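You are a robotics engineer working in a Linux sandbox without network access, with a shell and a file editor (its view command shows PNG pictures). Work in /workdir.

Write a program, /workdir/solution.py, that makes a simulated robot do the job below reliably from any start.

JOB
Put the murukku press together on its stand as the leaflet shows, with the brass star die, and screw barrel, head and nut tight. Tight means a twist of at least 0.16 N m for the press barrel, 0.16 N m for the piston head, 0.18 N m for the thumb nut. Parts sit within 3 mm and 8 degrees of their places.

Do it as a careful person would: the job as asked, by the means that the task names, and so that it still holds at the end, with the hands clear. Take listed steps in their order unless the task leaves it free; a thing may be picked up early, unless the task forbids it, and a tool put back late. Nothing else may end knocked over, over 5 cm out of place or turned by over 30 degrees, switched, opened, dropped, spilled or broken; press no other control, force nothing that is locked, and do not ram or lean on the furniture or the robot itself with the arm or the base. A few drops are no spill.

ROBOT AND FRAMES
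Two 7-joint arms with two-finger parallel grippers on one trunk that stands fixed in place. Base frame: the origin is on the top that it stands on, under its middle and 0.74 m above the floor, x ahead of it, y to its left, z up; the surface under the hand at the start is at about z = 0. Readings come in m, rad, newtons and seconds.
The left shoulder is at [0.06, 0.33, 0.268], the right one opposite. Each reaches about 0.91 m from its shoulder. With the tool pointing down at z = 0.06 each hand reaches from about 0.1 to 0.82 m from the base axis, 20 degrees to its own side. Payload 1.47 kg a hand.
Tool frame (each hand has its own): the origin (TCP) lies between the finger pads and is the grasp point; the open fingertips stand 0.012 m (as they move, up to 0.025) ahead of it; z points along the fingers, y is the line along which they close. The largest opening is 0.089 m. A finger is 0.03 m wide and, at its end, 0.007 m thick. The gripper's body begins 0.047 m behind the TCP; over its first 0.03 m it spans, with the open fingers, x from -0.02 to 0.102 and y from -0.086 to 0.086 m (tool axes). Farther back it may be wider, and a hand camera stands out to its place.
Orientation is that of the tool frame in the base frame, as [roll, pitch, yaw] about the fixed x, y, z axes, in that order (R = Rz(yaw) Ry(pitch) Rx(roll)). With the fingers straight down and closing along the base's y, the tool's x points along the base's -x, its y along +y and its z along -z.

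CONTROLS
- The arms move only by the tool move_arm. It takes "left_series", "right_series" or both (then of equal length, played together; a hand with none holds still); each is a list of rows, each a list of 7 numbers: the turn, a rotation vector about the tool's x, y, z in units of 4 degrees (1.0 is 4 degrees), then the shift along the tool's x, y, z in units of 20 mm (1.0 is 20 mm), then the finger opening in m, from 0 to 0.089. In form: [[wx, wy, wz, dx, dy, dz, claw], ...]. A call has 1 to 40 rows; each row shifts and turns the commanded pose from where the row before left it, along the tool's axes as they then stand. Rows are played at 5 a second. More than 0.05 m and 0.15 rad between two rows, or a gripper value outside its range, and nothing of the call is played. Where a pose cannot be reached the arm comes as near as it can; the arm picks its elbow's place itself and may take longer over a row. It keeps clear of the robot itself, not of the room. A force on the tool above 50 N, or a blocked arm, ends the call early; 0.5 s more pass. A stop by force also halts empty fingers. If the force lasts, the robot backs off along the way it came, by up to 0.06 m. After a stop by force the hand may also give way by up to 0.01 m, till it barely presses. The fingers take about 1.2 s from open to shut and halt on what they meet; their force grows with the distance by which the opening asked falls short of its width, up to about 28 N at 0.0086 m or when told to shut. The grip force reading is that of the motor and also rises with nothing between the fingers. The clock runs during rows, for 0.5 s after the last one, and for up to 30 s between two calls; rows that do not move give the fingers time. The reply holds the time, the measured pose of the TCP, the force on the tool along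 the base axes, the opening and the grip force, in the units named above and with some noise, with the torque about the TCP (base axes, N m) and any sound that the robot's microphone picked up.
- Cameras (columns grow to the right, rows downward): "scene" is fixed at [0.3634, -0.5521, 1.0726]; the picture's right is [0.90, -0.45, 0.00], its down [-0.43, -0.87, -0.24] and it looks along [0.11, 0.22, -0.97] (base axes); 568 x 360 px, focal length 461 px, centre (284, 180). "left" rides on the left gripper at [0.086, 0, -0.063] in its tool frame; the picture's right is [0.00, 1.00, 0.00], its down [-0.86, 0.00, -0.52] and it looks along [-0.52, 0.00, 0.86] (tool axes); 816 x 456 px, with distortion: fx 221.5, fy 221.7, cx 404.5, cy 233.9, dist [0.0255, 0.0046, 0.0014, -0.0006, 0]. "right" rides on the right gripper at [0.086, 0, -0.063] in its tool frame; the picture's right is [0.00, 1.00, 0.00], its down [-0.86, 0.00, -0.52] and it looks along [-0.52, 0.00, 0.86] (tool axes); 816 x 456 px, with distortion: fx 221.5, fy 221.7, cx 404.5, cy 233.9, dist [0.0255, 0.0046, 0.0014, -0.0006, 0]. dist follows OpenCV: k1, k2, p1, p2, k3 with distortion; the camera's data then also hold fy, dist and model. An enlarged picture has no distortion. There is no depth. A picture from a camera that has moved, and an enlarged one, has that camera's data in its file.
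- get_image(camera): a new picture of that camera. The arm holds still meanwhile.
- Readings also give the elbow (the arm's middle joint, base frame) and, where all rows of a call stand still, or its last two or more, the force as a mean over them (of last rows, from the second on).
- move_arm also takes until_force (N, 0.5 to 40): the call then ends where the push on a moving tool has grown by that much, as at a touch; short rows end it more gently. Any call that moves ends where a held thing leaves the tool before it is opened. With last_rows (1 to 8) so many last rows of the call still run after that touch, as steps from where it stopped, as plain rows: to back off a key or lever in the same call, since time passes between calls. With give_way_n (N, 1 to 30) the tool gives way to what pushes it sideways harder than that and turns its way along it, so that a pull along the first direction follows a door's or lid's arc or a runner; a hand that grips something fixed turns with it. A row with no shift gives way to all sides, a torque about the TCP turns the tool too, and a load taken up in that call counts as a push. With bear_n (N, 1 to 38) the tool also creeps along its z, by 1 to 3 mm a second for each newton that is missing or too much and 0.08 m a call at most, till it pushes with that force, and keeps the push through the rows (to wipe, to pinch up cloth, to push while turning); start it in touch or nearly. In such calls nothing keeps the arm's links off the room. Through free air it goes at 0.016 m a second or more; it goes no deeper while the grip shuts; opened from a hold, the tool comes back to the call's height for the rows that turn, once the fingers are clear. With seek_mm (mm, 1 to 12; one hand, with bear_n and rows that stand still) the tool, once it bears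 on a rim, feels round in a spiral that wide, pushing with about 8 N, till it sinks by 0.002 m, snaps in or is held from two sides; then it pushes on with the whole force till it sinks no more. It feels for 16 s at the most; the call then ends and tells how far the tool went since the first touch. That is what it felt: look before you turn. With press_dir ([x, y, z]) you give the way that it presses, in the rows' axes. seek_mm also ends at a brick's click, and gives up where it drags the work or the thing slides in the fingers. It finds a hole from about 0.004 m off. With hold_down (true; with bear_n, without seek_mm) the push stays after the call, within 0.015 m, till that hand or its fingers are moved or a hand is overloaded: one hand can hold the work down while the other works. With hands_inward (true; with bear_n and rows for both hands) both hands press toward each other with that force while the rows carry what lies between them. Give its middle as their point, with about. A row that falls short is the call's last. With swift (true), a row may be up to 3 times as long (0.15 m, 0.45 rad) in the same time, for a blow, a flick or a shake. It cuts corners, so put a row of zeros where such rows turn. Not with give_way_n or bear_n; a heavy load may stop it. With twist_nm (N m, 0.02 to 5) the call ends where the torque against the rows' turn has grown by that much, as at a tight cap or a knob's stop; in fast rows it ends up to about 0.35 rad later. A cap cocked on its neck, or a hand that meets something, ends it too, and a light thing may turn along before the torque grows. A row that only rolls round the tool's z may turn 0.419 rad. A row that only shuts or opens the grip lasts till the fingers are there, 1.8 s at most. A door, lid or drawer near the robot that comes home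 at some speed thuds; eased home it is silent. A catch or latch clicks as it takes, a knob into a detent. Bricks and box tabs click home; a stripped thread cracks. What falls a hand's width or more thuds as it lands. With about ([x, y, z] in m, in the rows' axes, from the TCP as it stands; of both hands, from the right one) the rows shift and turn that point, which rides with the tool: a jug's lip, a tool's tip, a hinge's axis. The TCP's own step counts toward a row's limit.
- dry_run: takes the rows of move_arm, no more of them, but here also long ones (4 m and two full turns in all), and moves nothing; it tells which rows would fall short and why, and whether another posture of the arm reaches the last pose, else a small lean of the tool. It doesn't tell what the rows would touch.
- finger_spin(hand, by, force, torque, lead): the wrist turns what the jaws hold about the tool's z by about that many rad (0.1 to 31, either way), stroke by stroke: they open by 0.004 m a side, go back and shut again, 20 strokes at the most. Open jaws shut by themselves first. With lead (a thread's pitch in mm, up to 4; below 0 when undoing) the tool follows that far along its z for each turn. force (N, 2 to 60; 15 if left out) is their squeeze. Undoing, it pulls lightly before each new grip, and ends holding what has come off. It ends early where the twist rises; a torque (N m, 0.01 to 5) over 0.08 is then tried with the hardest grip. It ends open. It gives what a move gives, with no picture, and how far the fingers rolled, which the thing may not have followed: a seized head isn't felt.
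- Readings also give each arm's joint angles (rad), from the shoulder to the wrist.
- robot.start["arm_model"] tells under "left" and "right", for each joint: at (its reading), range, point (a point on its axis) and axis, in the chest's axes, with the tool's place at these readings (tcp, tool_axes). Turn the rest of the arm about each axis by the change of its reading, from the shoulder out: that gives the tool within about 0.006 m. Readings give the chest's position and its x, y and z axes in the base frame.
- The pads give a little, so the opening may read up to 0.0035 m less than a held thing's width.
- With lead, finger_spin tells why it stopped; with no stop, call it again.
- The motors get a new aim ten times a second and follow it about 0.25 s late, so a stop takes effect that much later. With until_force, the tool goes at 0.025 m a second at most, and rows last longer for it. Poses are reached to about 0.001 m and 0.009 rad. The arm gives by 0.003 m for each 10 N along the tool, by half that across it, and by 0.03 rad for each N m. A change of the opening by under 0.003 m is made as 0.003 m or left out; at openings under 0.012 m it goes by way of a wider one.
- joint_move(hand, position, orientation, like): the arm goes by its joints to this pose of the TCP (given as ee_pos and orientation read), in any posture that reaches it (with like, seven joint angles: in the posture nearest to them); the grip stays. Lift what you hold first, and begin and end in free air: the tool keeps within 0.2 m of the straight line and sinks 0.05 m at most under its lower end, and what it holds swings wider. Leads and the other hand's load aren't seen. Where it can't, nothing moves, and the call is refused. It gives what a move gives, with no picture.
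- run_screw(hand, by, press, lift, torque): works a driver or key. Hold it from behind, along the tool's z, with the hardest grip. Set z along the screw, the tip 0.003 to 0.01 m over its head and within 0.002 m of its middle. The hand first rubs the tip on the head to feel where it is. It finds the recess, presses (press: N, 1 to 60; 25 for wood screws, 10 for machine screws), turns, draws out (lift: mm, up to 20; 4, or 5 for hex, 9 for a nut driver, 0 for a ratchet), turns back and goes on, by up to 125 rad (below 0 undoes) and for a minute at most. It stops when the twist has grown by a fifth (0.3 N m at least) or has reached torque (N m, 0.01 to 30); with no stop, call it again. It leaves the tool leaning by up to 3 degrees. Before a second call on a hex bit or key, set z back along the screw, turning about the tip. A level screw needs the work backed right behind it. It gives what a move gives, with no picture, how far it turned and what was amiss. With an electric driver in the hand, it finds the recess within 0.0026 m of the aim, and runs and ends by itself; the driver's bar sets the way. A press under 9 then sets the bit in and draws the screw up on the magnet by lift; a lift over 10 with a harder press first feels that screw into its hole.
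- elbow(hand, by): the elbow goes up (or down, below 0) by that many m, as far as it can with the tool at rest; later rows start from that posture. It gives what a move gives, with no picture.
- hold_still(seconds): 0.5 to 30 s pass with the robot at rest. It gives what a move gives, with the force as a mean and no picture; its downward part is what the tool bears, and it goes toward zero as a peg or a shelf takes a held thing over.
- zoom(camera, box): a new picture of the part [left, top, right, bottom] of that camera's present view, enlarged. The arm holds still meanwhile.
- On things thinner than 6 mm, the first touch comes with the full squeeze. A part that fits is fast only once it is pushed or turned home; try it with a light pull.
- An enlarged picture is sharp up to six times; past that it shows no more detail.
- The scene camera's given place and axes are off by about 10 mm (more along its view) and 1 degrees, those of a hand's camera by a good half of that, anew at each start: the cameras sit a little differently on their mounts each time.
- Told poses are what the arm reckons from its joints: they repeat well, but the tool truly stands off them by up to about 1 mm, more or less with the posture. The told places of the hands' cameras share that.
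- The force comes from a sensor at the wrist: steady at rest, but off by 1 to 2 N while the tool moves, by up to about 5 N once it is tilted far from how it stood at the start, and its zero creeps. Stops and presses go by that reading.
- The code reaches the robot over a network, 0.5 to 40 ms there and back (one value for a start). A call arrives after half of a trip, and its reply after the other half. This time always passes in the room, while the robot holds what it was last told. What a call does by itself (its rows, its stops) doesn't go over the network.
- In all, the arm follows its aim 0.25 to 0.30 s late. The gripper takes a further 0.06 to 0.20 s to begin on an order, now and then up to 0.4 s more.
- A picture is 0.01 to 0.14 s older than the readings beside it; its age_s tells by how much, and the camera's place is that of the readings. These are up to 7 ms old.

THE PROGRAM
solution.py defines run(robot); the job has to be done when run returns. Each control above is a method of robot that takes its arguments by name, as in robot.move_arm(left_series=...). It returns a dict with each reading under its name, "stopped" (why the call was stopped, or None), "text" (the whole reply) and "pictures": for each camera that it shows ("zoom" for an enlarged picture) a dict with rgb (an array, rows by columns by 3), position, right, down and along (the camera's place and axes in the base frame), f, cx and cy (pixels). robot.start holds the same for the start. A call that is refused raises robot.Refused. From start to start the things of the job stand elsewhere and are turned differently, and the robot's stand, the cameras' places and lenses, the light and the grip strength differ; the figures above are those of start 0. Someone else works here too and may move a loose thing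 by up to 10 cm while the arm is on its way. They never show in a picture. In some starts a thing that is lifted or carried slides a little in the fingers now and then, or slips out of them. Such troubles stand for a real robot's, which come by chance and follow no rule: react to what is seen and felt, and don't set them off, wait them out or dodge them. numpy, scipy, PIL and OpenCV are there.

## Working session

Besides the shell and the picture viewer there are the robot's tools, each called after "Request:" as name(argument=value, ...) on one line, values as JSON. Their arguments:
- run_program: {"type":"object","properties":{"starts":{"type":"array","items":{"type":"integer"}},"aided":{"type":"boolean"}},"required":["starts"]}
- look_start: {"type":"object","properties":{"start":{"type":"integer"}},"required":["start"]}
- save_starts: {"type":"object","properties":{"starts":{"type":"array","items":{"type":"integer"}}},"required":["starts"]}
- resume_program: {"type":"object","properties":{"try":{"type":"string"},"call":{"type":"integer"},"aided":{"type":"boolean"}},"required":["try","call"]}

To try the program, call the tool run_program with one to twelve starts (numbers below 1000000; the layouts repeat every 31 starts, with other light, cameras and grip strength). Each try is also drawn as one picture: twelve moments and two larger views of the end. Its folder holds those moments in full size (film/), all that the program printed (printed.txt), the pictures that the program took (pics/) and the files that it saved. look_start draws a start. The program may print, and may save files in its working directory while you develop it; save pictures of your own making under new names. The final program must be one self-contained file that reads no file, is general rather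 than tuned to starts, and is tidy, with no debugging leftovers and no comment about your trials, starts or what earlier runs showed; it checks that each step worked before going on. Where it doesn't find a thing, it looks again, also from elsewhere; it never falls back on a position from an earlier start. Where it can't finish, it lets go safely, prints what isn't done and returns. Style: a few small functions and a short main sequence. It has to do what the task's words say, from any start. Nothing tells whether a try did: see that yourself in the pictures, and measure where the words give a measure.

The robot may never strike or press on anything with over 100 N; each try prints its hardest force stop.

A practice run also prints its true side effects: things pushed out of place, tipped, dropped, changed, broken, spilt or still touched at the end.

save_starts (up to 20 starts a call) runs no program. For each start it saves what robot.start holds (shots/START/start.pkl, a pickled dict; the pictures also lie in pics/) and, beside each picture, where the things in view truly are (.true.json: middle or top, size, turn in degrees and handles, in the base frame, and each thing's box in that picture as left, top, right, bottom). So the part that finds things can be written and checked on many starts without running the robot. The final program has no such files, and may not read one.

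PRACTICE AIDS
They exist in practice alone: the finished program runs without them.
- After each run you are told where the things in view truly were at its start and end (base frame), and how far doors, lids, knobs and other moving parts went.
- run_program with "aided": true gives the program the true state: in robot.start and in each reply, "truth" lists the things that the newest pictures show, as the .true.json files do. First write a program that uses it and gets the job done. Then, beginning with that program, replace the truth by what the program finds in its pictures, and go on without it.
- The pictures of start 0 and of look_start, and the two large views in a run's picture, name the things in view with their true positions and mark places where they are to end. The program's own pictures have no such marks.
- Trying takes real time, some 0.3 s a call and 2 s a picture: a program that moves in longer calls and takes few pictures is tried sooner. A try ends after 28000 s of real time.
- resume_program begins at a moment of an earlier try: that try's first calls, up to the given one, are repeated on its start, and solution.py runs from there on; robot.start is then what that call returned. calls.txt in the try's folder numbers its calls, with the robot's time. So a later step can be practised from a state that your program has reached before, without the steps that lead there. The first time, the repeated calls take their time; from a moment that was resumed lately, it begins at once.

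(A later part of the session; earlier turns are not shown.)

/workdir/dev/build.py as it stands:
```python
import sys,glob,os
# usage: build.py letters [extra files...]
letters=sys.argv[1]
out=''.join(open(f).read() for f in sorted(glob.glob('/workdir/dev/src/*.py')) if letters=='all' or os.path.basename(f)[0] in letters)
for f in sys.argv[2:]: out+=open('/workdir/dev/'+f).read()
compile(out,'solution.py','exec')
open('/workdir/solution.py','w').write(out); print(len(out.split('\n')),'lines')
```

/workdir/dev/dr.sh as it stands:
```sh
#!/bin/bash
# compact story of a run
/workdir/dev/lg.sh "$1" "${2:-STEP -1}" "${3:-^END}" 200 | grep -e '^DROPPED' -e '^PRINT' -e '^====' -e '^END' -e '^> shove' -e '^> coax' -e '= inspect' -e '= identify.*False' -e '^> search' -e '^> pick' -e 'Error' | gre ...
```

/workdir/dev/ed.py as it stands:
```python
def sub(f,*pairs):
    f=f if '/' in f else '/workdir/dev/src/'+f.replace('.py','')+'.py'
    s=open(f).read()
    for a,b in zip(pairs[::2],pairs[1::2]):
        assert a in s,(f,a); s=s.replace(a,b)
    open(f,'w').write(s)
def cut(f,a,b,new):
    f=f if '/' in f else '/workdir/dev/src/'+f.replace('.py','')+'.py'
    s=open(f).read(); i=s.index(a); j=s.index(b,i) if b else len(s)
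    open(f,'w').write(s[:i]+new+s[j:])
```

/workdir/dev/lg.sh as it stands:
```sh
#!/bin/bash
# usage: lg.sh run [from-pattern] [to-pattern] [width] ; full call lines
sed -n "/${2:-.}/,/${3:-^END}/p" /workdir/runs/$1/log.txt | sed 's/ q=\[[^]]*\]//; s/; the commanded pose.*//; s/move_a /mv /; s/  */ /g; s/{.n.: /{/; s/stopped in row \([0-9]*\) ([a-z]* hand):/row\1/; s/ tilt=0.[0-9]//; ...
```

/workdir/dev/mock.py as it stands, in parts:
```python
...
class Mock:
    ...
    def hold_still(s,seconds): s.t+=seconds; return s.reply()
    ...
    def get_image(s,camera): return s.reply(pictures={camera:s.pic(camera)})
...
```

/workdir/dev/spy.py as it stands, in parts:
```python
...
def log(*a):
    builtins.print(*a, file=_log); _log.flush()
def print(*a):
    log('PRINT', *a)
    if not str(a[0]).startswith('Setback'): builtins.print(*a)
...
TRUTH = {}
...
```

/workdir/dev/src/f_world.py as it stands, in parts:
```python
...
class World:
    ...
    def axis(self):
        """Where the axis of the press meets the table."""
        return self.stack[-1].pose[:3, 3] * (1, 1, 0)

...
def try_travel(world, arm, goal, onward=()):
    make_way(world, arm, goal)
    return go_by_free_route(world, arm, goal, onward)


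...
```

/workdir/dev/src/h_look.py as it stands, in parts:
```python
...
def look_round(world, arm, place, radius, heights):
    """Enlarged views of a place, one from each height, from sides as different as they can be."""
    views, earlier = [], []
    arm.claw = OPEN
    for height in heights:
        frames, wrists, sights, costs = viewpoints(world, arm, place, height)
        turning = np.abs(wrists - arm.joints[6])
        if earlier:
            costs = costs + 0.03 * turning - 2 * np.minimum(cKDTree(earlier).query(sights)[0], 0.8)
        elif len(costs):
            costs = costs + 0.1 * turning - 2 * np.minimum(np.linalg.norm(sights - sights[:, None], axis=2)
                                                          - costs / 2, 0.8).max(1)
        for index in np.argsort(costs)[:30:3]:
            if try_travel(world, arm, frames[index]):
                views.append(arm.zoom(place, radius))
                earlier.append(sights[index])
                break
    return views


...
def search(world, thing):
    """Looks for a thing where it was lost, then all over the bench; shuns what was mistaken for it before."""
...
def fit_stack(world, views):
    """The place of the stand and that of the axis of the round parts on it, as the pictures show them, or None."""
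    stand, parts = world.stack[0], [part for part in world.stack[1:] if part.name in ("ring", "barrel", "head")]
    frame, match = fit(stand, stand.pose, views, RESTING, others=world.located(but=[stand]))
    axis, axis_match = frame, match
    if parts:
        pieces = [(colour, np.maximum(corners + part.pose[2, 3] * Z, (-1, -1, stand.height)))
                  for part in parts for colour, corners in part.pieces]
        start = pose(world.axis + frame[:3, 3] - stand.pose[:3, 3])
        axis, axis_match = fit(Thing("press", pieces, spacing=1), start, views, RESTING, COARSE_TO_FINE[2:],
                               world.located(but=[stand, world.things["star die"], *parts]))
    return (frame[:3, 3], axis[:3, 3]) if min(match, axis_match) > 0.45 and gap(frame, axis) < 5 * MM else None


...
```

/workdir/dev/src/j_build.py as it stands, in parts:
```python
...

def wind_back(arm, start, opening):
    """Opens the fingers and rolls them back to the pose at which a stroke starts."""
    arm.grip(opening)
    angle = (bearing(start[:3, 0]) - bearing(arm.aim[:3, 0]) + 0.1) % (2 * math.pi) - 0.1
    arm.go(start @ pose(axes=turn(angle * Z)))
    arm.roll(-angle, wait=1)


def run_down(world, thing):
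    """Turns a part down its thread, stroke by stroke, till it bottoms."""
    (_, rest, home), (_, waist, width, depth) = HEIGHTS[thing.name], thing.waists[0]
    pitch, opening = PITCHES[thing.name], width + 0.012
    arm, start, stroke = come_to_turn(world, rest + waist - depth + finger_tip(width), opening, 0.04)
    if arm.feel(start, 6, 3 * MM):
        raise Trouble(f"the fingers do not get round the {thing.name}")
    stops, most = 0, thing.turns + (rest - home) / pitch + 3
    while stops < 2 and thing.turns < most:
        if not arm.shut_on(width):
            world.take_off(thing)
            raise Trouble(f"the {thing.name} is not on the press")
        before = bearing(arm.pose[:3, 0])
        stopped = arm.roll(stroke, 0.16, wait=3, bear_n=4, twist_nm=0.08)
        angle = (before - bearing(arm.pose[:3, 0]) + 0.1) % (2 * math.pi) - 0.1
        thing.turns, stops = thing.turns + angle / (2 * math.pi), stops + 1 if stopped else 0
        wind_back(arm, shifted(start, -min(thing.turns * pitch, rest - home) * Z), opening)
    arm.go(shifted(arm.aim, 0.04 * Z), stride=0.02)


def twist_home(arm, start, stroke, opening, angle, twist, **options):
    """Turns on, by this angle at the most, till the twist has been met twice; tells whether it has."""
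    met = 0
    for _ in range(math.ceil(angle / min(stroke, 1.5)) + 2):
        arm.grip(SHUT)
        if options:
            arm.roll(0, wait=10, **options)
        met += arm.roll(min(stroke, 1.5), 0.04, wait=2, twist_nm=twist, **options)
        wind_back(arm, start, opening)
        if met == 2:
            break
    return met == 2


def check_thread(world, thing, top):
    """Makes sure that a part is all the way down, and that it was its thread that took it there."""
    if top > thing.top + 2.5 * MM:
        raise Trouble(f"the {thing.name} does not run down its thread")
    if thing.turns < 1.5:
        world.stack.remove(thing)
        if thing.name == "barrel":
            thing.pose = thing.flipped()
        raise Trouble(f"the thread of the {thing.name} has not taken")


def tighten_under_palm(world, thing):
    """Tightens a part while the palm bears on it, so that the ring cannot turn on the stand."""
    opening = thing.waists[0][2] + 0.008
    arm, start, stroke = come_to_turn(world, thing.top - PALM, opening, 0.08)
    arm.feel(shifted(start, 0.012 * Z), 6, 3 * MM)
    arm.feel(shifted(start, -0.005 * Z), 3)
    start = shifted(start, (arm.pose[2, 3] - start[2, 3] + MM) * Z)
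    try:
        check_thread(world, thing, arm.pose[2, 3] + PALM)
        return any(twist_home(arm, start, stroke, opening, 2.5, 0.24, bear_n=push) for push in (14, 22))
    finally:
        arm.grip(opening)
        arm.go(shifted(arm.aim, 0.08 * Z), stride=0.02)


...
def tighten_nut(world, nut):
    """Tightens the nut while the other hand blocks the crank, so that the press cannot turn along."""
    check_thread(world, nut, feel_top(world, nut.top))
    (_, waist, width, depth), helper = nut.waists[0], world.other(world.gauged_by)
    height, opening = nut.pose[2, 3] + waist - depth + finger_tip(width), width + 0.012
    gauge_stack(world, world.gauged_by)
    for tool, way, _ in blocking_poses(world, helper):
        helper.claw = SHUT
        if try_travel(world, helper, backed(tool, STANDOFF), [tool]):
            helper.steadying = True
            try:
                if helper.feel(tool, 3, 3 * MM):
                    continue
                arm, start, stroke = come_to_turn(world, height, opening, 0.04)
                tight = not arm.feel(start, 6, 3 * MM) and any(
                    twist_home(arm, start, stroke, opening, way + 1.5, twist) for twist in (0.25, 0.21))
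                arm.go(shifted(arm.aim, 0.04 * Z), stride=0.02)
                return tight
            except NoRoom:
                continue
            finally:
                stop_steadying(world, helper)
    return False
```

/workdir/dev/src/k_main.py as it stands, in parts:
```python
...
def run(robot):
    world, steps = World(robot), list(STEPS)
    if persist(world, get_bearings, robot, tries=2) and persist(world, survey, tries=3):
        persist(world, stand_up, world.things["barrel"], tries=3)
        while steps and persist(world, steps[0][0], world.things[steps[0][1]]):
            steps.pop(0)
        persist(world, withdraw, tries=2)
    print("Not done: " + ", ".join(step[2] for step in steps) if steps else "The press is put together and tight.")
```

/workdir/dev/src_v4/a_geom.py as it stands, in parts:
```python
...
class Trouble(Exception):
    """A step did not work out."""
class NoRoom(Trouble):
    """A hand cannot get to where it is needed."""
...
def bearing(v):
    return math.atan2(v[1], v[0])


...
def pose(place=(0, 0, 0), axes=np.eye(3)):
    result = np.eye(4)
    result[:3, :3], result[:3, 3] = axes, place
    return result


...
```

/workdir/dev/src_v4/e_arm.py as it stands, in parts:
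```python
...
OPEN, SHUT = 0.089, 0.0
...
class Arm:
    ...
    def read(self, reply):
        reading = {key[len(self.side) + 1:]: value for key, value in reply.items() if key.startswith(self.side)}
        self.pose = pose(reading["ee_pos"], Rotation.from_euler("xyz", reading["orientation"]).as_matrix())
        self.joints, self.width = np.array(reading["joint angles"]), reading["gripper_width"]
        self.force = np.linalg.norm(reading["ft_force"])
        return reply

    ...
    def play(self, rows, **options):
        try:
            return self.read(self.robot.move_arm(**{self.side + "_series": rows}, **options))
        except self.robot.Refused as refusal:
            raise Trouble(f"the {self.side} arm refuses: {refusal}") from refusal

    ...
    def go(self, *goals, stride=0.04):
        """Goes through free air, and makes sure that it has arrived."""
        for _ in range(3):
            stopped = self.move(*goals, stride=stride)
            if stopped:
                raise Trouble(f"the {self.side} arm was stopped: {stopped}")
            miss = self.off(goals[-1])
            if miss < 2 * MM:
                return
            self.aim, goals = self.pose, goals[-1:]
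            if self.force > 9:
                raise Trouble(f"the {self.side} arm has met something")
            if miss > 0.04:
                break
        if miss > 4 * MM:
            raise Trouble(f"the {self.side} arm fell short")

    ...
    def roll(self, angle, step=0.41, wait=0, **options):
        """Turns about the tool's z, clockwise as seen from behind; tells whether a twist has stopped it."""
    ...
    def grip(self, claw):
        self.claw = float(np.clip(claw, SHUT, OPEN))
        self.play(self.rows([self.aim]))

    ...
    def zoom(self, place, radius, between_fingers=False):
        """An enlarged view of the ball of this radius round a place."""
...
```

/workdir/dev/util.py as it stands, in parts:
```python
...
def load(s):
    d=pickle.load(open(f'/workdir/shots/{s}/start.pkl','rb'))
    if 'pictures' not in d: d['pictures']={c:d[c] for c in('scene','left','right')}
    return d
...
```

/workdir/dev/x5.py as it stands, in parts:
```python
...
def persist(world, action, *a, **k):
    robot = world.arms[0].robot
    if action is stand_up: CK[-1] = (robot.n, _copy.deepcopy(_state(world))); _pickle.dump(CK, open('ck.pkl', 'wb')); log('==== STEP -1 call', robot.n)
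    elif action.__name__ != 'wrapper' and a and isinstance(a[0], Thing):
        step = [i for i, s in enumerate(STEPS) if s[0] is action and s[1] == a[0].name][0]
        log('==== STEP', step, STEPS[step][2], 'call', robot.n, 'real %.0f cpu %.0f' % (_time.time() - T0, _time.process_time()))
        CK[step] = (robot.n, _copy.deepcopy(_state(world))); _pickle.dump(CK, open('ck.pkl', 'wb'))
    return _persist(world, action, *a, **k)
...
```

```bash
cd /workdir; cat > dev/t48.py <<'E'
import re,glob,pickle,sys,numpy as np
ends={}
for d in sorted(glob.glob(sys.argv[1])):
    S=pickle.load(open(d+'/shots.pkl','rb')); T=S[-1]['truth']
    L=open(d+'/log.txt').read().split('> tighten_nut')[-1].split('\n'); tot=[]; prev=None
    for l in L:
        m=re.search(r'yaw=(-?\d+)',l)
        if m:
            if "'twist_nm': 0.2" in l: tot.append('%d%s'%((prev-int(m[1]))%360,'s' if 'stopped' in l else ''))
            prev=int(m[1])
    print(d[-2:],'before: crank',T['crank']['yaw'],'nut',T['thumb nut']['yaw'],'head',T['piston head']['yaw'],'ring',T['die ring']['yaw'],'strokes',tot, 'grip',re.findall(r' g=(\d+)',' '.join(l for l in L if 'twist_nm' in l))[:1])
E
python dev/t48.py 'runs/03[89]_*'
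```

```text
46 before: crank 26.0 nut -2.0 head -152.0 ring 19.0 strokes ['86', '60s', '16s'] grip ['28']
47 before: crank 16.0 nut -4.0 head 18.0 ring 124.0 strokes ['85', '42s', '10s'] grip ['28']
48 before: crank 13.0 nut 80.0 head 106.0 ring -163.0 strokes ['67s', '61s'] grip ['28']
50 before: crank -71.0 nut -52.0 head -69.0 ring -68.0 strokes ['85', '86', '70s', '8s'] grip ['26']
52 before: crank -95.0 nut 11.0 head -3.0 ring -96.0 strokes ['32s', '14s'] grip ['28']
53 before: crank -97.0 nut 145.0 head -95.0 ring -116.0 strokes ['86', '86', '86', '85', '27s', '18s'] grip ['27']
55 before: crank 77.0 nut -75.0 head 169.0 ring 161.0 strokes ['85', '85', '33s', '5s'] grip ['28']
56 before: crank -1.0 nut -138.0 head -90.0 ring 76.0 strokes ['50s', '85', '54s'] grip ['28']
57 before: crank -117.0 nut 173.0 head 64.0 ring -33.0 strokes ['86', '86', '29s', '69s'] grip ['28']
58 before: crank -86.0 nut 46.0 head -83.0 ring 21.0 strokes ['85', '85', '72s', '14s'] grip ['28']
60 before: crank -89.0 nut -157.0 head -86.0 ring -72.0 strokes ['62s', '85', '86', '62s'] grip ['22']
61 before: crank -15.0 nut -30.0 head -13.0 ring 161.0 strokes ['85', '86', '86', '35s', '5s'] grip ['28']
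63 before: crank 45.0 nut -70.0 head 47.0 ring 173.0 strokes ['86', '53s', '27s'] grip ['23']
65 before: crank 120.0 nut -17.0 head -58.0 ring 158.0 strokes ['85', '46s', '61s'] grip ['28']
66 before: crank 129.0 nut -64.0 head 130.0 ring 69.0 strokes ['85', '86', '65s', '6s'] grip ['27']
67 before: crank -78.0 nut 110.0 head -77.0 ring 159.0 strokes ['86', '86', '86', '22s', '19s'] grip ['28']
70 before: crank -22.0 nut 144.0 head 70.0 ring 29.0 strokes ['86', '86', '86', '76s', '21s'] grip ['28']
73 before: crank 2.0 nut 42.0 head -86.0 ring -113.0 strokes ['70s', '55s'] grip ['27']
```

```bash
cd /workdir; cat > dev/t49.py <<'E'
import re,glob,sys,collections
H=collections.defaultdict(list)
for d in sorted(glob.glob(sys.argv[1])):
    name=None; on=False
    for l in open(d+'/log.txt'):
        if l.startswith('==== STEP'): name=l.split()[3]
        if l.startswith('> seat'): on=True; H[name].append(0)
        elif l.startswith(('>','=')): on=False
        if on and "'until_force': 2}" in l: H[name][-1]+=1
for k,v in H.items(): print(k,v)
E
python dev/t49.py 'runs/03[89]_*'; for s in 60 61 67 70; do dev/dr.sh 039_start$s 'STEP -1' END 420 | grep 'left the tool'; done
```

```text
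ring [1, 1, 1, 1, 1, 1, 1, 1, 1, 1, 1, 1, 1, 1, 1, 1, 1, 1]
barrel [1, 6, 1, 1, 1, 1, 1, 5, 1, 1, 1, 1, 1, 1, 4, 1, 1, 1, 5]
head [1, 6, 1, 1, 1, 1, 6, 1, 1, 1, 1, 1, 1, 3, 1, 1, 6, 1]
crank [1, 1, 1, 1, 1, 1, 1, 1, 1, 1, 1, 1, 1, 1, 1, 1, 1, 1]
washer [3, 1, 1, 1, 1, 1, 1, 1, 1, 5, 1, 1, 7, 6, 1, 17, 1, 1]
nut [1, 5, 1, 1, 1, 1, 14, 1, 1, 5, 2, 1, 7, 1, 1, 4, 1, 1]
STEP 3 head screwed on call 259;  insp head [.706 -.376 .039] tilt 84.4 true [.708 -.376 .04] tilt 84; Pr;  insp head [.428 -.446 .027] tilt 81.1 true [.429 -.447 .028] tilt 84; Pr;  the right arm was stopped: row4 the held thing left the tool; S;  insp head [.433 -.45 .026] tilt 84.9 true [.434 -.451 .028] tilt 84; Pr;  insp head [.435 -.411 .065] tilt .0 true [.436 -.413 .065] tilt 0; Pr
STEP 0 ring in the stand call 64;  insp ring [.356 .085 .02 ] tilt .0 true [.357 .085 .02] tilt 0; Pr;  the right arm was stopped: row4 the held thing left the tool; S;  insp ring [.355 .086 .02 ] tilt .0 true [.356 .086 .02] tilt 0; Pr
STEP 3 head screwed on call 248;  insp head [.262 -.290 .041] tilt 82.3 true [.263 -.289 .04] tilt 84;  insp head [.262 -.288 .038] tilt 84.7 true [.263 -.289 .04] tilt 84;  insp head [.261 -.289 .04 ] tilt 84.9 true [.263 -.289 .04] tilt 84; Pl;  the left arm was stopped: row30 the held thing left the tool; S;  insp head [.344 -.184 .027] tilt 84.8 true [.344 -.184 .028] tilt 84; Pr;  insp head [.357 -.19 .065] tilt
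STEP 4 crank on the square call 366;  insp crank [.833 -.518 .031] tilt 11.4 true [.834 -.521 .031] tilt 11; Pr;  insp crank [.459 -.527 .023 ] tilt .0 true [.46 -.528 .023] tilt 0; Pr;  the right arm was stopped: row7 the held thing left the tool; S;  insp crank [.375 -.466 .023 ] tilt .0 true [.376 -.467 .023] tilt 0; Pr
```

```bash
cd /workdir; python - <<'E'
import sys; sys.path.insert(0,'dev')
from ed import *
cut('j_build','def twist_home','def check_thread','''def twist_home(arm, start, stroke, opening, slack, twist, **options):
    """Turns on till the twist has been met twice; tells whether it has.

    The slack is the angle by which the whole press may turn along. Within it, the last twist has to come at once.
    """
    met, stroke = 0, min(stroke, 1.5)
    for _ in range(math.ceil((slack + 2.5) / stroke) + 2):
        arm.grip(SHUT)
        if options:
            arm.roll(0, wait=10, **options)
        stopped, angle = arm.roll(stroke, 0.04, wait=2, twist_nm=twist, **options), rolled(start, arm.pose)
        met, slack = met + stopped, slack - angle
        wind_back(arm, start, opening)
        if stopped and met > 1 and (angle < 0.3 or slack < 0):
            return True
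    return False


''')
sub('j_build','''def wind_back(arm, start, opening):''','''def rolled(start, frame):
    """The clockwise angle from one pose of a hand that points down to another."""
    return (bearing(start[:3, 0]) - bearing(frame[:3, 0]) + 0.1) % math.tau - 0.1


def wind_back(arm, start, opening):''')
sub('j_build','''    angle = (bearing(start[:3, 0]) - bearing(arm.aim[:3, 0]) + 0.1) % (2 * math.pi) - 0.1
    arm.go(start @''','''    angle = rolled(start, arm.aim)
    arm.go(start @''')
sub('j_build','''        before = bearing(arm.pose[:3, 0])
        stopped = arm.roll(stroke, 0.16, wait=3, bear_n=4, twist_nm=0.08)
        angle = (before - bearing(arm.pose[:3, 0]) + 0.1) % (2 * math.pi) - 0.1
        thing.turns, stops = thing.turns + angle / (2 * math.pi), stops + 1 if stopped else 0
''','''        stops = stops + 1 if arm.roll(stroke, 0.16, wait=3, bear_n=4, twist_nm=0.08) else 0
        thing.turns += rolled(start, arm.pose) / math.tau
''')
sub('j_build','opening, 2.5, 0.24, bear_n=push)','opening, 0, 0.24, bear_n=push)')
sub('j_build','way + 1.5, twist)','way + 1.3, twist)')
sub('e_arm','''            raise Trouble(f"the {self.side} arm fell short")''','''            raise NoRoom(f"the {self.side} arm fell short")''')
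sub('h_look','''            if try_travel(world, arm, frames[index]):
                views.append(arm.zoom(place, radius))
                earlier.append(sights[index])
                break
''','''            with contextlib.suppress(NoRoom):
                if try_travel(world, arm, frames[index]):
                    views.append(arm.zoom(place, radius))
                    earlier.append(sights[index])
                    break
''')
sub('h_look','''    return (frame[:3, 3], axis[:3, 3]) if''','''    if math.isnan(match):
        frame, match = axis, axis_match
    return (frame[:3, 3], axis[:3, 3]) if''')
sub('k_main','persist(world, survey, tries=3)','persist(world, survey, tries=5)')
E
cat > dev/x9.py <<'E'

# probe of the nut's tightness after twist_home
_twist_home = twist_home
def twist_home(arm, start, stroke, opening, slack, twist, **options):
    ok = _twist_home(arm, start, stroke, opening, slack, twist, **options)
    if ok and not options:
        def yaws():
            arm.robot.get_image(camera='left' if arm.side == 'right' else 'right'); arm.robot.get_image(camera=arm.side)
            return TRUTH['thumb nut']['yaw'], TRUTH['crank']['yaw']
        n0, c0 = yaws(); arm.grip(SHUT); z = arm.robot.hold_still(seconds=0.5)[arm.side + '_torque'][2]; out = []
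        for k in range(5):
            r = arm.play([[0, 0, math.degrees(0.04) / 4, 0, 0, 0, SHUT]] * 3); t = r[arm.side + '_torque'][2] - z
            t2 = arm.robot.hold_still(seconds=0.5)[arm.side + '_torque'][2] - z
            n, c = yaws(); out.append('%.2f/%.2f n%d c%d' % (t, t2, (n0 - n + 180) % 360 - 180, (c0 - c + 180) % 360 - 180))
            if t > 0.3: break
        log('PROBE', n0, c0, 'slack %.0f' % np.degrees(slack), out); arm.aim = arm.pose; wind_back(arm, start, opening)
    return ok
E
python dev/build.py all spy.py x5.py x9.py
```

```text
2198 lines
```

Request:
run_program(starts=[56,60,65,73,74,75,76,80,82,85,90,91], aided=true)

```text
start 56: the program ran to its end; ended at 1166 s after 596 calls; force stops 0; side effects: none; picture: runs/040_start56/film.png
truly, at the start (base frame, m): press stand middle [0.19, -0.044, 0.011], turned -1.0 degrees; die ring middle [0.314, 0.228, 0.02], turned 110.0 degrees; star die middle [0.248, 0.351, 0.022], turned -95.0 degrees; crank middle [0.238, -0.173, 0.039], turned 72.0 degrees; washer middle [0.236, -0.34, 0.023], turned -92.0 degrees; press barrel middle [0.357, 0.42, 0.037], turned -140.0 degrees; piston head middle [0.383, -0.278, 0.038], turned -36.0 degrees; thumb nut middle [0.318, -0.377, 0.019], turned 149.0 degrees; murukku press leaflet middle [0.529, 0.019, 0.133], turned -91.0 degrees; crank board middle [0.293, -0.283, 0.011], turned -92.0 degrees; ribbon die middle [0.24, 0.271, 0.022], turned -95.0 degrees; die board middle [0.298, 0.346, 0.011], turned -95.0 degrees
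truly, at the end (base frame, m): press stand middle [0.191, -0.042, 0.011], turned -6.0 degrees; die ring middle [0.19, -0.042, 0.025], turned -137.0 degrees; crank middle [0.188, -0.01, 0.165], turned 93.0 degrees; washer middle [0.189, -0.043, 0.155], turned 157.0 degrees; press barrel middle [0.19, -0.042, 0.07], turned 3.0 degrees; piston head middle [0.19, -0.042, 0.1], turned 95.0 degrees; thumb nut middle [0.19, -0.042, 0.164], turned -59.0 degrees
The press is put together and tight.

start 60: the program ran to its end; ended at 1218 s after 610 calls; force stops 0; side effects: none; picture: runs/040_start60/film.png
truly, at the start (base frame, m): press stand middle [0.477, -0.246, 0.011], turned 73.0 degrees; die ring middle [0.402, -0.016, 0.018], turned -40.0 degrees; star die middle [0.23, 0.0, 0.022], turned -46.0 degrees; crank middle [0.656, -0.312, 0.035], turned 54.0 degrees; washer middle [0.711, -0.483, 0.023], turned -34.0 degrees; press barrel middle [0.297, 0.135, 0.037], turned -123.0 degrees; piston head middle [0.708, -0.376, 0.04], turned -135.0 degrees; thumb nut middle [0.822, -0.398, 0.019], turned 170.0 degrees; murukku press leaflet middle [0.676, -0.051, 0.133], turned -47.0 degrees; ribbon die middle [0.285, -0.057, 0.022], turned -46.0 degrees; die board middle [0.266, 0.035, 0.011], turned -46.0 degrees; sev die middle [0.174, 0.058, 0.022], turned -46.0 degrees
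truly, at the end (base frame, m): press stand middle [0.479, -0.244, 0.011], turned 68.0 degrees; die ring middle [0.478, -0.244, 0.025], turned 73.0 degrees; crank middle [0.46, -0.217, 0.165], turned 124.0 degrees; washer middle [0.478, -0.245, 0.155], turned -95.0 degrees; press barrel middle [0.478, -0.244, 0.07], turned 129.0 degrees; piston head middle [0.478, -0.244, 0.1], turned 126.0 degrees; thumb nut middle [0.478, -0.244, 0.164], turned -1.0 degrees
The press is put together and tight.

start 65: the program ran to its end; ended at 1222 s after 624 calls; force stops 0; side effects: none; picture: runs/040_start65/film.png
truly, at the start (base frame, m): press stand middle [0.329, 0.222, 0.011], turned -137.0 degrees; die ring middle [0.457, 0.6, 0.016], turned -116.0 degrees; star die middle [0.315, 0.47, 0.022], turned -90.0 degrees; crank middle [0.32, -0.065, 0.035], turned 167.0 degrees; washer middle [0.245, -0.113, 0.023], turned -105.0 degrees; press barrel middle [0.39, 0.484, 0.037], turned 56.0 degrees; piston head middle [0.346, -0.183, 0.038], turned -122.0 degrees; thumb nut middle [0.317, -0.274, 0.007], turned -52.0 degrees; murukku press leaflet middle [0.58, 0.221, 0.133], turned -90.0 degrees; die board middle [0.365, 0.47, 0.011], turned -90.0 degrees; ribbon die middle [0.315, 0.39, 0.022], turned -90.0 degrees; sev die middle [0.315, 0.55, 0.022], turned -90.0 degrees; crank board middle [0.314, -0.07, 0.011], turned -105.0 degrees
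truly, at the end (base frame, m): press stand middle [0.332, 0.224, 0.011], turned -141.0 degrees; die ring middle [0.331, 0.225, 0.025], turned 135.0 degrees; crank middle [0.329, 0.256, 0.165], turned 92.0 degrees; washer middle [0.33, 0.224, 0.155], turned -174.0 degrees; press barrel middle [0.331, 0.225, 0.07], turned -103.0 degrees; piston head middle [0.331, 0.225, 0.1], turned -86.0 degrees; thumb nut middle [0.331, 0.225, 0.164], turned -116.0 degrees
The press is put together and tight.

start 73: the program ran to its end; ended at 1264 s after 638 calls; force stops 0; side effects: none; picture: runs/040_start73/film.png
truly, at the start (base frame, m): press stand middle [0.33, 0.184, 0.011], turned 172.0 degrees; die ring middle [0.549, 0.24, 0.018], turned -77.0 degrees; star die middle [0.54, 0.404, 0.022], turned -123.0 degrees; crank middle [0.156, 0.071, 0.035], turned -3.0 degrees; washer middle [0.085, -0.071, 0.023], turned -135.0 degrees; press barrel middle [0.662, 0.366, 0.037], turned 161.0 degrees; piston head middle [0.364, 0.108, 0.028], turned 23.0 degrees; thumb nut middle [0.1, -0.181, 0.007], turned 38.0 degrees; murukku press leaflet middle [0.535, -0.017, 0.133], turned -137.0 degrees; ribbon die middle [0.497, 0.336, 0.022], turned -123.0 degrees; sev die middle [0.583, 0.471, 0.022], turned -123.0 degrees; die board middle [0.582, 0.377, 0.011], turned -123.0 degrees; crank board middle [0.166, -0.067, 0.011], turned -135.0 degrees
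truly, at the end (base frame, m): press stand middle [0.333, 0.183, 0.011], turned 168.0 degrees; die ring middle [0.333, 0.184, 0.025], turned -172.0 degrees; crank middle [0.343, 0.154, 0.165], turned -72.0 degrees; washer middle [0.334, 0.185, 0.155], turned -19.0 degrees; press barrel middle [0.333, 0.184, 0.07], turned 79.0 degrees; piston head middle [0.333, 0.184, 0.1], turned -160.0 degrees; thumb nut middle [0.333, 0.184, 0.164], turned -117.0 degrees
The press is put together and tight.

start 74: the program ran to its end; ended at 1269 s after 631 calls; force stops 0; side effects: none; picture: runs/040_start74/film.png
truly, at the start (base frame, m): press stand middle [0.413, -0.102, 0.011], turned -91.0 degrees; die ring middle [0.515, 0.237, 0.017], turned -57.0 degrees; star die middle [0.354, 0.259, 0.022], turned -86.0 degrees; crank middle [0.355, -0.291, 0.035], turned 5.0 degrees; washer middle [0.352, -0.45, 0.023], turned -73.0 degrees; press barrel middle [0.462, 0.346, 0.037], turned -119.0 degrees; piston head middle [0.453, -0.319, 0.04], turned 106.0 degrees; thumb nut middle [0.408, -0.475, 0.019], turned 139.0 degrees; crank board middle [0.387, -0.376, 0.011], turned -73.0 degrees; ribbon die middle [0.359, 0.179, 0.022], turned -86.0 degrees; murukku press leaflet middle [0.641, -0.042, 0.133], turned -89.0 degrees; die board middle [0.404, 0.262, 0.011], turned -86.0 degrees; sev die middle [0.348, 0.339, 0.022], turned -86.0 degrees
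truly, at the end (base frame, m): press stand middle [0.418, -0.104, 0.011], turned -97.0 degrees; die ring middle [0.417, -0.105, 0.025], turned 62.0 degrees; crank middle [0.423, -0.073, 0.165], turned 79.0 degrees; washer middle [0.416, -0.105, 0.155], turned 141.0 degrees; press barrel middle [0.417, -0.105, 0.07], turned -104.0 degrees; piston head middle [0.417, -0.105, 0.1], turned -99.0 degrees; thumb nut middle [0.417, -0.105, 0.164], turned -105.0 degrees
The press is put together and tight.

start 75: the program ran to its end; ended at 1278 s after 609 calls; force stops 0; side effects: none; picture: runs/040_start75/film.png
truly, at the start (base frame, m): press stand middle [0.202, -0.045, 0.011], turned -75.0 degrees; die ring middle [0.283, 0.224, 0.02], turned -179.0 degrees; star die middle [0.215, 0.22, 0.022], turned -90.0 degrees; crank middle [0.183, -0.237, 0.035], turned 93.0 degrees; press barrel middle [0.39, 0.211, 0.033], turned -77.0 degrees; piston head middle [0.354, -0.128, 0.028], turned -150.0 degrees; thumb nut middle [0.28, -0.423, 0.019], turned -114.0 degrees; murukku press leaflet middle [0.496, -0.018, 0.133], turned -91.0 degrees; crank board middle [0.265, -0.33, 0.011], turned -90.0 degrees; ribbon die middle [0.215, 0.14, 0.022], turned -90.0 degrees; die board middle [0.265, 0.22, 0.011], turned -90.0 degrees
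truly, at the end (base frame, m): press stand middle [0.205, -0.042, 0.011], turned -80.0 degrees; die ring middle [0.204, -0.042, 0.025], turned -167.0 degrees; crank middle [0.203, -0.01, 0.165], turned 92.0 degrees; washer middle [0.203, -0.043, 0.155], turned 165.0 degrees; press barrel middle [0.204, -0.042, 0.07], turned 111.0 degrees; piston head middle [0.204, -0.042, 0.1], turned -87.0 degrees; thumb nut middle [0.204, -0.042, 0.164], turned 2.0 degrees
The press is put together and tight.

start 76: the program ran to its end; ended at 1563 s after 714 calls; force stops 0; side effects: none; picture: runs/040_start76/film.png
truly, at the start (base frame, m): press stand middle [0.2, -0.046, 0.011], turned -175.0 degrees; die ring middle [0.285, 0.203, 0.018], turned -47.0 degrees; star die middle [0.193, 0.331, 0.022], turned -87.0 degrees; crank middle [0.366, -0.402, 0.035], turned 120.0 degrees; washer middle [0.228, -0.364, 0.023], turned -92.0 degrees; press barrel middle [0.3, 0.414, 0.037], turned -124.0 degrees; piston head middle [0.363, -0.229, 0.038], turned 96.0 degrees; thumb nut middle [0.292, -0.432, 0.007], turned -91.0 degrees; murukku press leaflet middle [0.518, 0.097, 0.133], turned -84.0 degrees; crank board middle [0.285, -0.305, 0.011], turned -92.0 degrees; ribbon die middle [0.197, 0.251, 0.022], turned -87.0 degrees
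truly, at the end (base frame, m): press stand middle [0.199, -0.042, 0.011], turned 175.0 degrees; die ring middle [0.2, -0.042, 0.025], turned -14.0 degrees; crank middle [0.226, -0.061, 0.165], turned -37.0 degrees; washer middle [0.2, -0.041, 0.155], turned 58.0 degrees; press barrel middle [0.2, -0.042, 0.07], turned 20.0 degrees; piston head middle [0.2, -0.042, 0.1], turned 144.0 degrees; thumb nut middle [0.2, -0.042, 0.164], turned -102.0 degrees
The press is put together and tight.

start 80: the program ran to its end; ended at 1241 s after 616 calls; force stops 0; side effects: none; picture: runs/040_start80/film.png
truly, at the start (base frame, m): press stand middle [0.296, 0.214, 0.011], turned -162.0 degrees; die ring middle [0.459, 0.483, 0.02], turned -139.0 degrees; star die middle [0.31, 0.473, 0.022], turned -91.0 degrees; crank middle [0.305, -0.053, 0.035], turned -29.0 degrees; washer middle [0.299, -0.189, 0.023], turned -95.0 degrees; press barrel middle [0.435, 0.567, 0.037], turned -159.0 degrees; piston head middle [0.44, -0.029, 0.038], turned 97.0 degrees; thumb nut middle [0.368, -0.242, 0.019], turned 13.0 degrees; die board middle [0.36, 0.473, 0.011], turned -91.0 degrees; murukku press leaflet middle [0.587, 0.158, 0.133], turned -91.0 degrees; ribbon die middle [0.31, 0.393, 0.022], turned -91.0 degrees; sev die middle [0.311, 0.553, 0.022], turned -91.0 degrees; crank board middle [0.358, -0.134, 0.011], turned -95.0 degrees
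truly, at the end (base frame, m): press stand middle [0.295, 0.216, 0.011], turned -166.0 degrees; die ring middle [0.294, 0.217, 0.025], turned 89.0 degrees; crank middle [0.323, 0.204, 0.165], turned -26.0 degrees; washer middle [0.294, 0.218, 0.155], turned -95.0 degrees; press barrel middle [0.294, 0.217, 0.07], turned 92.0 degrees; piston head middle [0.294, 0.217, 0.1], turned 64.0 degrees; thumb nut middle [0.294, 0.217, 0.164], turned -107.0 degrees
The press is put together and tight.

start 82: the program ran to its end; ended at 1274 s after 642 calls; force stops 0; side effects: none; picture: runs/040_start82/film.png
truly, at the start (base frame, m): press stand middle [0.314, 0.121, 0.011], turned 150.0 degrees; die ring middle [0.515, 0.338, 0.02], turned 141.0 degrees; star die middle [0.519, 0.425, 0.022], turned -163.0 degrees; crank middle [0.13, -0.085, 0.035], turned -144.0 degrees; washer middle [0.081, -0.067, 0.023], turned -135.0 degrees; press barrel middle [0.629, 0.342, 0.037], turned -21.0 degrees; piston head middle [0.264, -0.068, 0.04], turned -153.0 degrees; thumb nut middle [0.126, -0.183, 0.019], turned -105.0 degrees; murukku press leaflet middle [0.534, -0.01, 0.133], turned -135.0 degrees; ribbon die middle [0.443, 0.401, 0.022], turned -163.0 degrees; die board middle [0.534, 0.377, 0.011], turned -163.0 degrees; sev die middle [0.596, 0.449, 0.022], turned -163.0 degrees; crank board middle [0.162, -0.064, 0.011], turned -135.0 degrees
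truly, at the end (base frame, m): press stand middle [0.315, 0.12, 0.011], turned 145.0 degrees; die ring middle [0.315, 0.121, 0.025], turned 4.0 degrees; crank middle [0.325, 0.09, 0.165], turned -71.0 degrees; washer middle [0.315, 0.121, 0.155], turned -152.0 degrees; press barrel middle [0.315, 0.121, 0.07], turned -90.0 degrees; piston head middle [0.315, 0.121, 0.1], turned 111.0 degrees; thumb nut middle [0.315, 0.12, 0.164], turned 120.0 degrees
The press is put together and tight.

start 85: the program ran to its end; ended at 1245 s after 656 calls; force stops 0; side effects: none; picture: runs/040_start85/film.png
truly, at the start (base frame, m): press stand middle [0.175, -0.019, 0.011], turned -116.0 degrees; die ring middle [0.314, 0.272, 0.02], turned -59.0 degrees; star die middle [0.232, 0.311, 0.022], turned -92.0 degrees; crank middle [0.25, -0.219, 0.035], turned 19.0 degrees; washer middle [0.241, -0.341, 0.023], turned -88.0 degrees; press barrel middle [0.348, 0.426, 0.037], turned -125.0 degrees; piston head middle [0.325, -0.303, 0.04], turned 71.0 degrees; thumb nut middle [0.315, -0.398, 0.012], turned 23.0 degrees; murukku press leaflet middle [0.536, -0.04, 0.133], turned -86.0 degrees; crank board middle [0.294, -0.279, 0.011], turned -88.0 degrees; ribbon die middle [0.23, 0.231, 0.022], turned -92.0 degrees; die board middle [0.282, 0.309, 0.011], turned -92.0 degrees
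truly, at the end (base frame, m): press stand middle [0.18, -0.019, 0.011], turned -121.0 degrees; die ring middle [0.181, -0.019, 0.025], turned 139.0 degrees; crank middle [0.206, -0.039, 0.165], turned -39.0 degrees; washer middle [0.181, -0.018, 0.155], turned -148.0 degrees; press barrel middle [0.181, -0.019, 0.07], turned 162.0 degrees; piston head middle [0.181, -0.019, 0.1], turned -37.0 degrees; thumb nut middle [0.181, -0.019, 0.164], turned -163.0 degrees
The press is put together and tight.

start 90: the program ran to its end; ended at 1359 s after 665 calls; force stops 0; side effects: none; picture: runs/040_start90/film.png
truly, at the start (base frame, m): press stand middle [0.416, -0.15, 0.011], turned -102.0 degrees; die ring middle [0.297, 0.003, 0.02], turned -178.0 degrees; star die middle [0.152, 0.039, 0.022], turned -53.0 degrees; crank middle [0.741, -0.429, 0.023], turned -155.0 degrees; washer middle [0.636, -0.41, 0.023], turned -45.0 degrees; press barrel middle [0.265, 0.115, 0.037], turned -125.0 degrees; piston head middle [0.591, -0.251, 0.04], turned 43.0 degrees; thumb nut middle [0.645, -0.331, 0.019], turned -148.0 degrees; murukku press leaflet middle [0.57, 0.046, 0.133], turned -44.0 degrees; ribbon die middle [0.2, -0.025, 0.022], turned -53.0 degrees; crank board middle [0.633, -0.329, 0.011], turned -45.0 degrees; die board middle [0.192, 0.069, 0.011], turned -53.0 degrees
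truly, at the end (base frame, m): press stand middle [0.419, -0.147, 0.011], turned -107.0 degrees; die ring middle [0.418, -0.147, 0.025], turned -97.0 degrees; crank middle [0.401, -0.12, 0.165], turned 122.0 degrees; washer middle [0.417, -0.148, 0.155], turned 44.0 degrees; press barrel middle [0.418, -0.147, 0.07], turned -37.0 degrees; piston head middle [0.418, -0.147, 0.1], turned -146.0 degrees; thumb nut middle [0.418, -0.147, 0.164], turned -42.0 degrees
The press is put together and tight.

start 91: the program ran to its end; ended at 1489 s after 742 calls; force stops 0; side effects: none; picture: runs/040_start91/film.png
truly, at the start (base frame, m): press stand middle [0.477, -0.246, 0.011], turned 73.0 degrees; die ring middle [0.402, -0.016, 0.018], turned -40.0 degrees; star die middle [0.23, 0.0, 0.022], turned -46.0 degrees; crank middle [0.656, -0.312, 0.035], turned 54.0 degrees; washer middle [0.711, -0.483, 0.023], turned -34.0 degrees; press barrel middle [0.297, 0.135, 0.037], turned -123.0 degrees; piston head middle [0.708, -0.376, 0.04], turned -135.0 degrees; thumb nut middle [0.822, -0.398, 0.019], turned 170.0 degrees; ribbon die middle [0.285, -0.057, 0.022], turned -46.0 degrees; die board middle [0.266, 0.035, 0.011], turned -46.0 degrees; murukku press leaflet middle [0.676, -0.051, 0.133], turned -47.0 degrees; sev die middle [0.174, 0.058, 0.022], turned -46.0 degrees; crank board middle [0.693, -0.404, 0.011], turned -34.0 degrees
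truly, at the end (base frame, m): press stand middle [0.481, -0.246, 0.011], turned 69.0 degrees; die ring middle [0.479, -0.246, 0.025], turned 44.0 degrees; crank middle [0.463, -0.219, 0.165], turned 120.0 degrees; washer middle [0.479, -0.247, 0.155], turned 75.0 degrees; press barrel middle [0.479, -0.246, 0.07], turned 47.0 degrees; piston head middle [0.479, -0.246, 0.1], turned -148.0 degrees; thumb nut middle [0.479, -0.246, 0.164], turned -46.0 degrees
The press is put together and tight.
```

```bash
cd /workdir; ls runs | tail -30; grep -h PROBE runs/040_*/log.txt | cut -c1-400
```

```text
038_start46
038_start47
038_start48
038_start50
038_start52
038_start53
039_start55
039_start56
039_start57
039_start58
039_start60
039_start61
039_start63
039_start65
039_start66
039_start67
039_start70
039_start73
040_start56
040_start60
040_start65
040_start73
040_start74
040_start75
040_start76
040_start80
040_start82
040_start85
040_start90
040_start91
PROBE -38.0 94.0 slack 304 ['0.15/0.10 n0 c1', '0.22/0.14 n4 c2', '0.24/0.17 n10 c2', '0.25/0.18 n16 c2', '0.28/0.19 n23 c3']
PROBE 8.0 124.0 slack 255 ['0.11/0.08 n0 c0', '0.21/0.14 n4 c1', '0.24/0.16 n10 c2', '0.15/0.12 n11 c2', '0.17/0.10 n12 c3']
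PROBE -103.0 92.0 slack 110 ['0.06/0.04 n0 c0', '0.12/0.10 n1 c0', '0.22/0.17 n5 c2', '0.26/0.19 n11 c2', '0.26/0.20 n16 c3']
PROBE -99.0 -71.0 slack 190 ['0.25/0.15 n7 c1', '0.26/0.16 n13 c2', '0.32/0.21 n20 c2']
PROBE -87.0 79.0 slack 317 ['0.13/0.10 n1 c1', '0.18/0.09 n2 c1', '0.25/0.14 n7 c1', '0.23/0.15 n13 c2', '0.25/0.17 n20 c2']
PROBE 19.0 93.0 slack 348 ['0.05/0.01 n1 c0', '0.14/0.11 n2 c1', '0.21/0.18 n7 c2', '0.23/0.20 n13 c2', '0.26/0.24 n19 c3']
PROBE -74.0 -37.0 slack 361 ['0.21/0.13 n6 c3', '0.24/0.19 n13 c3', '0.23/0.17 n20 c3', '0.30/0.21 n26 c3', '0.33/0.24 n32 c4']
PROBE -97.0 -25.0 slack 144 ['0.23/0.23 n6 c2', '0.22/0.15 n9 c2', '0.14/0.13 n9 c2', '0.06/0.06 n8 c1', '0.27/0.20 n11 c2']
PROBE 132.0 -71.0 slack 142 ['0.12/0.09 n1 c1', '0.05/0.05 n1 c0', '0.17/0.09 n2 c1', '0.22/0.13 n7 c1', '0.23/0.14 n13 c1']
PROBE -142.0 -39.0 slack 202 ['0.13/0.10 n1 c1', '0.19/0.13 n6 c2', '0.22/0.15 n12 c3', '0.22/0.16 n18 c3', '0.28/0.20 n24 c4']
PROBE -38.0 123.0 slack 303 ['-0.04/-0.01 n0 c0', '0.20/0.17 n3 c3', '0.24/0.19 n6 c4', '0.19/0.15 n6 c4', '0.09/0.08 n7 c4']
PROBE -39.0 121.0 slack 296 ['0.22/0.13 n6 c2', '0.18/0.15 n7 c3', '0.12/0.11 n8 c3', '0.01/0.02 n7 c2', '0.21/0.12 n9 c3']
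```

```bash
cd /workdir; for r in runs/040_*; do echo $r; grep '^PRINT Setb' $r/log.txt | cut -c1-220; done; wc -l dev/src/*.py
```

```text
runs/040_start56
runs/040_start60
PRINT Setback: the fingers have missed the ring.
runs/040_start65
runs/040_start73
runs/040_start74
PRINT Setback: the left arm was stopped: stopped in row 4 (left hand): the held thing left the tool; the commanded pose is now the measured one.
runs/040_start75
runs/040_start76
PRINT Setback: the left arm was stopped: stopped in row 1 (left hand): the held thing left the tool; the commanded pose is now the measured one.
PRINT Setback: no room to put the barrel down.
PRINT Setback: no room to put the barrel down.
runs/040_start80
runs/040_start82
PRINT Setback: the barrel does not run down its thread.
PRINT Setback: the right arm was stopped: stopped in row 31 (right hand): the arm was blocked (forearm on something outside); the commanded pose is now the measured one.
PRINT Setback: the right arm was stopped: stopped in row 4 (right hand): the arm was blocked (forearm on something outside); the commanded pose is now the measured one.
PRINT Setback: the right arm was stopped: stopped in row 4 (right hand): the arm was blocked (forearm on something outside); the commanded pose is now the measured one.
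runs/040_start85
runs/040_start90
PRINT Setback: the right arm was stopped: stopped in row 7 (right hand): the held thing left the tool; the commanded pose is now the measured one.
PRINT Setback: the left arm was stopped: stopped in row 5 (left hand): the held thing left the tool; the commanded pose is now the measured one.
PRINT Setback: the right arm was stopped: stopped in row 1 (right hand): the held thing left the tool; the commanded pose is now the measured one.
runs/040_start91
PRINT Setback: the right arm was stopped: stopped in row 1 (right hand): the held thing left the tool; the commanded pose is now the measured one.
PRINT Setback: the right arm was stopped: stopped in row 10 (right hand): the held thing left the tool; the commanded pose is now the measured one.
PRINT Setback: the right arm was stopped: stopped in row 7 (right hand): the held thing left the tool; the commanded pose is now the measured one.
PRINT Setback: the right arm was stopped: stopped in row 9 (right hand): the held thing left the tool; the commanded pose is now the measured one.
  131 dev/src/a_geom.py
   76 dev/src/b_parts.py
   98 dev/src/c_view.py
  141 dev/src/d_fit.py
  225 dev/src/e_arm.py
  180 dev/src/f_world.py
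  199 dev/src/g_find.py
  232 dev/src/h_look.py
  272 dev/src/i_grasp.py
  430 dev/src/j_build.py
   67 dev/src/k_main.py
 2051 total
```

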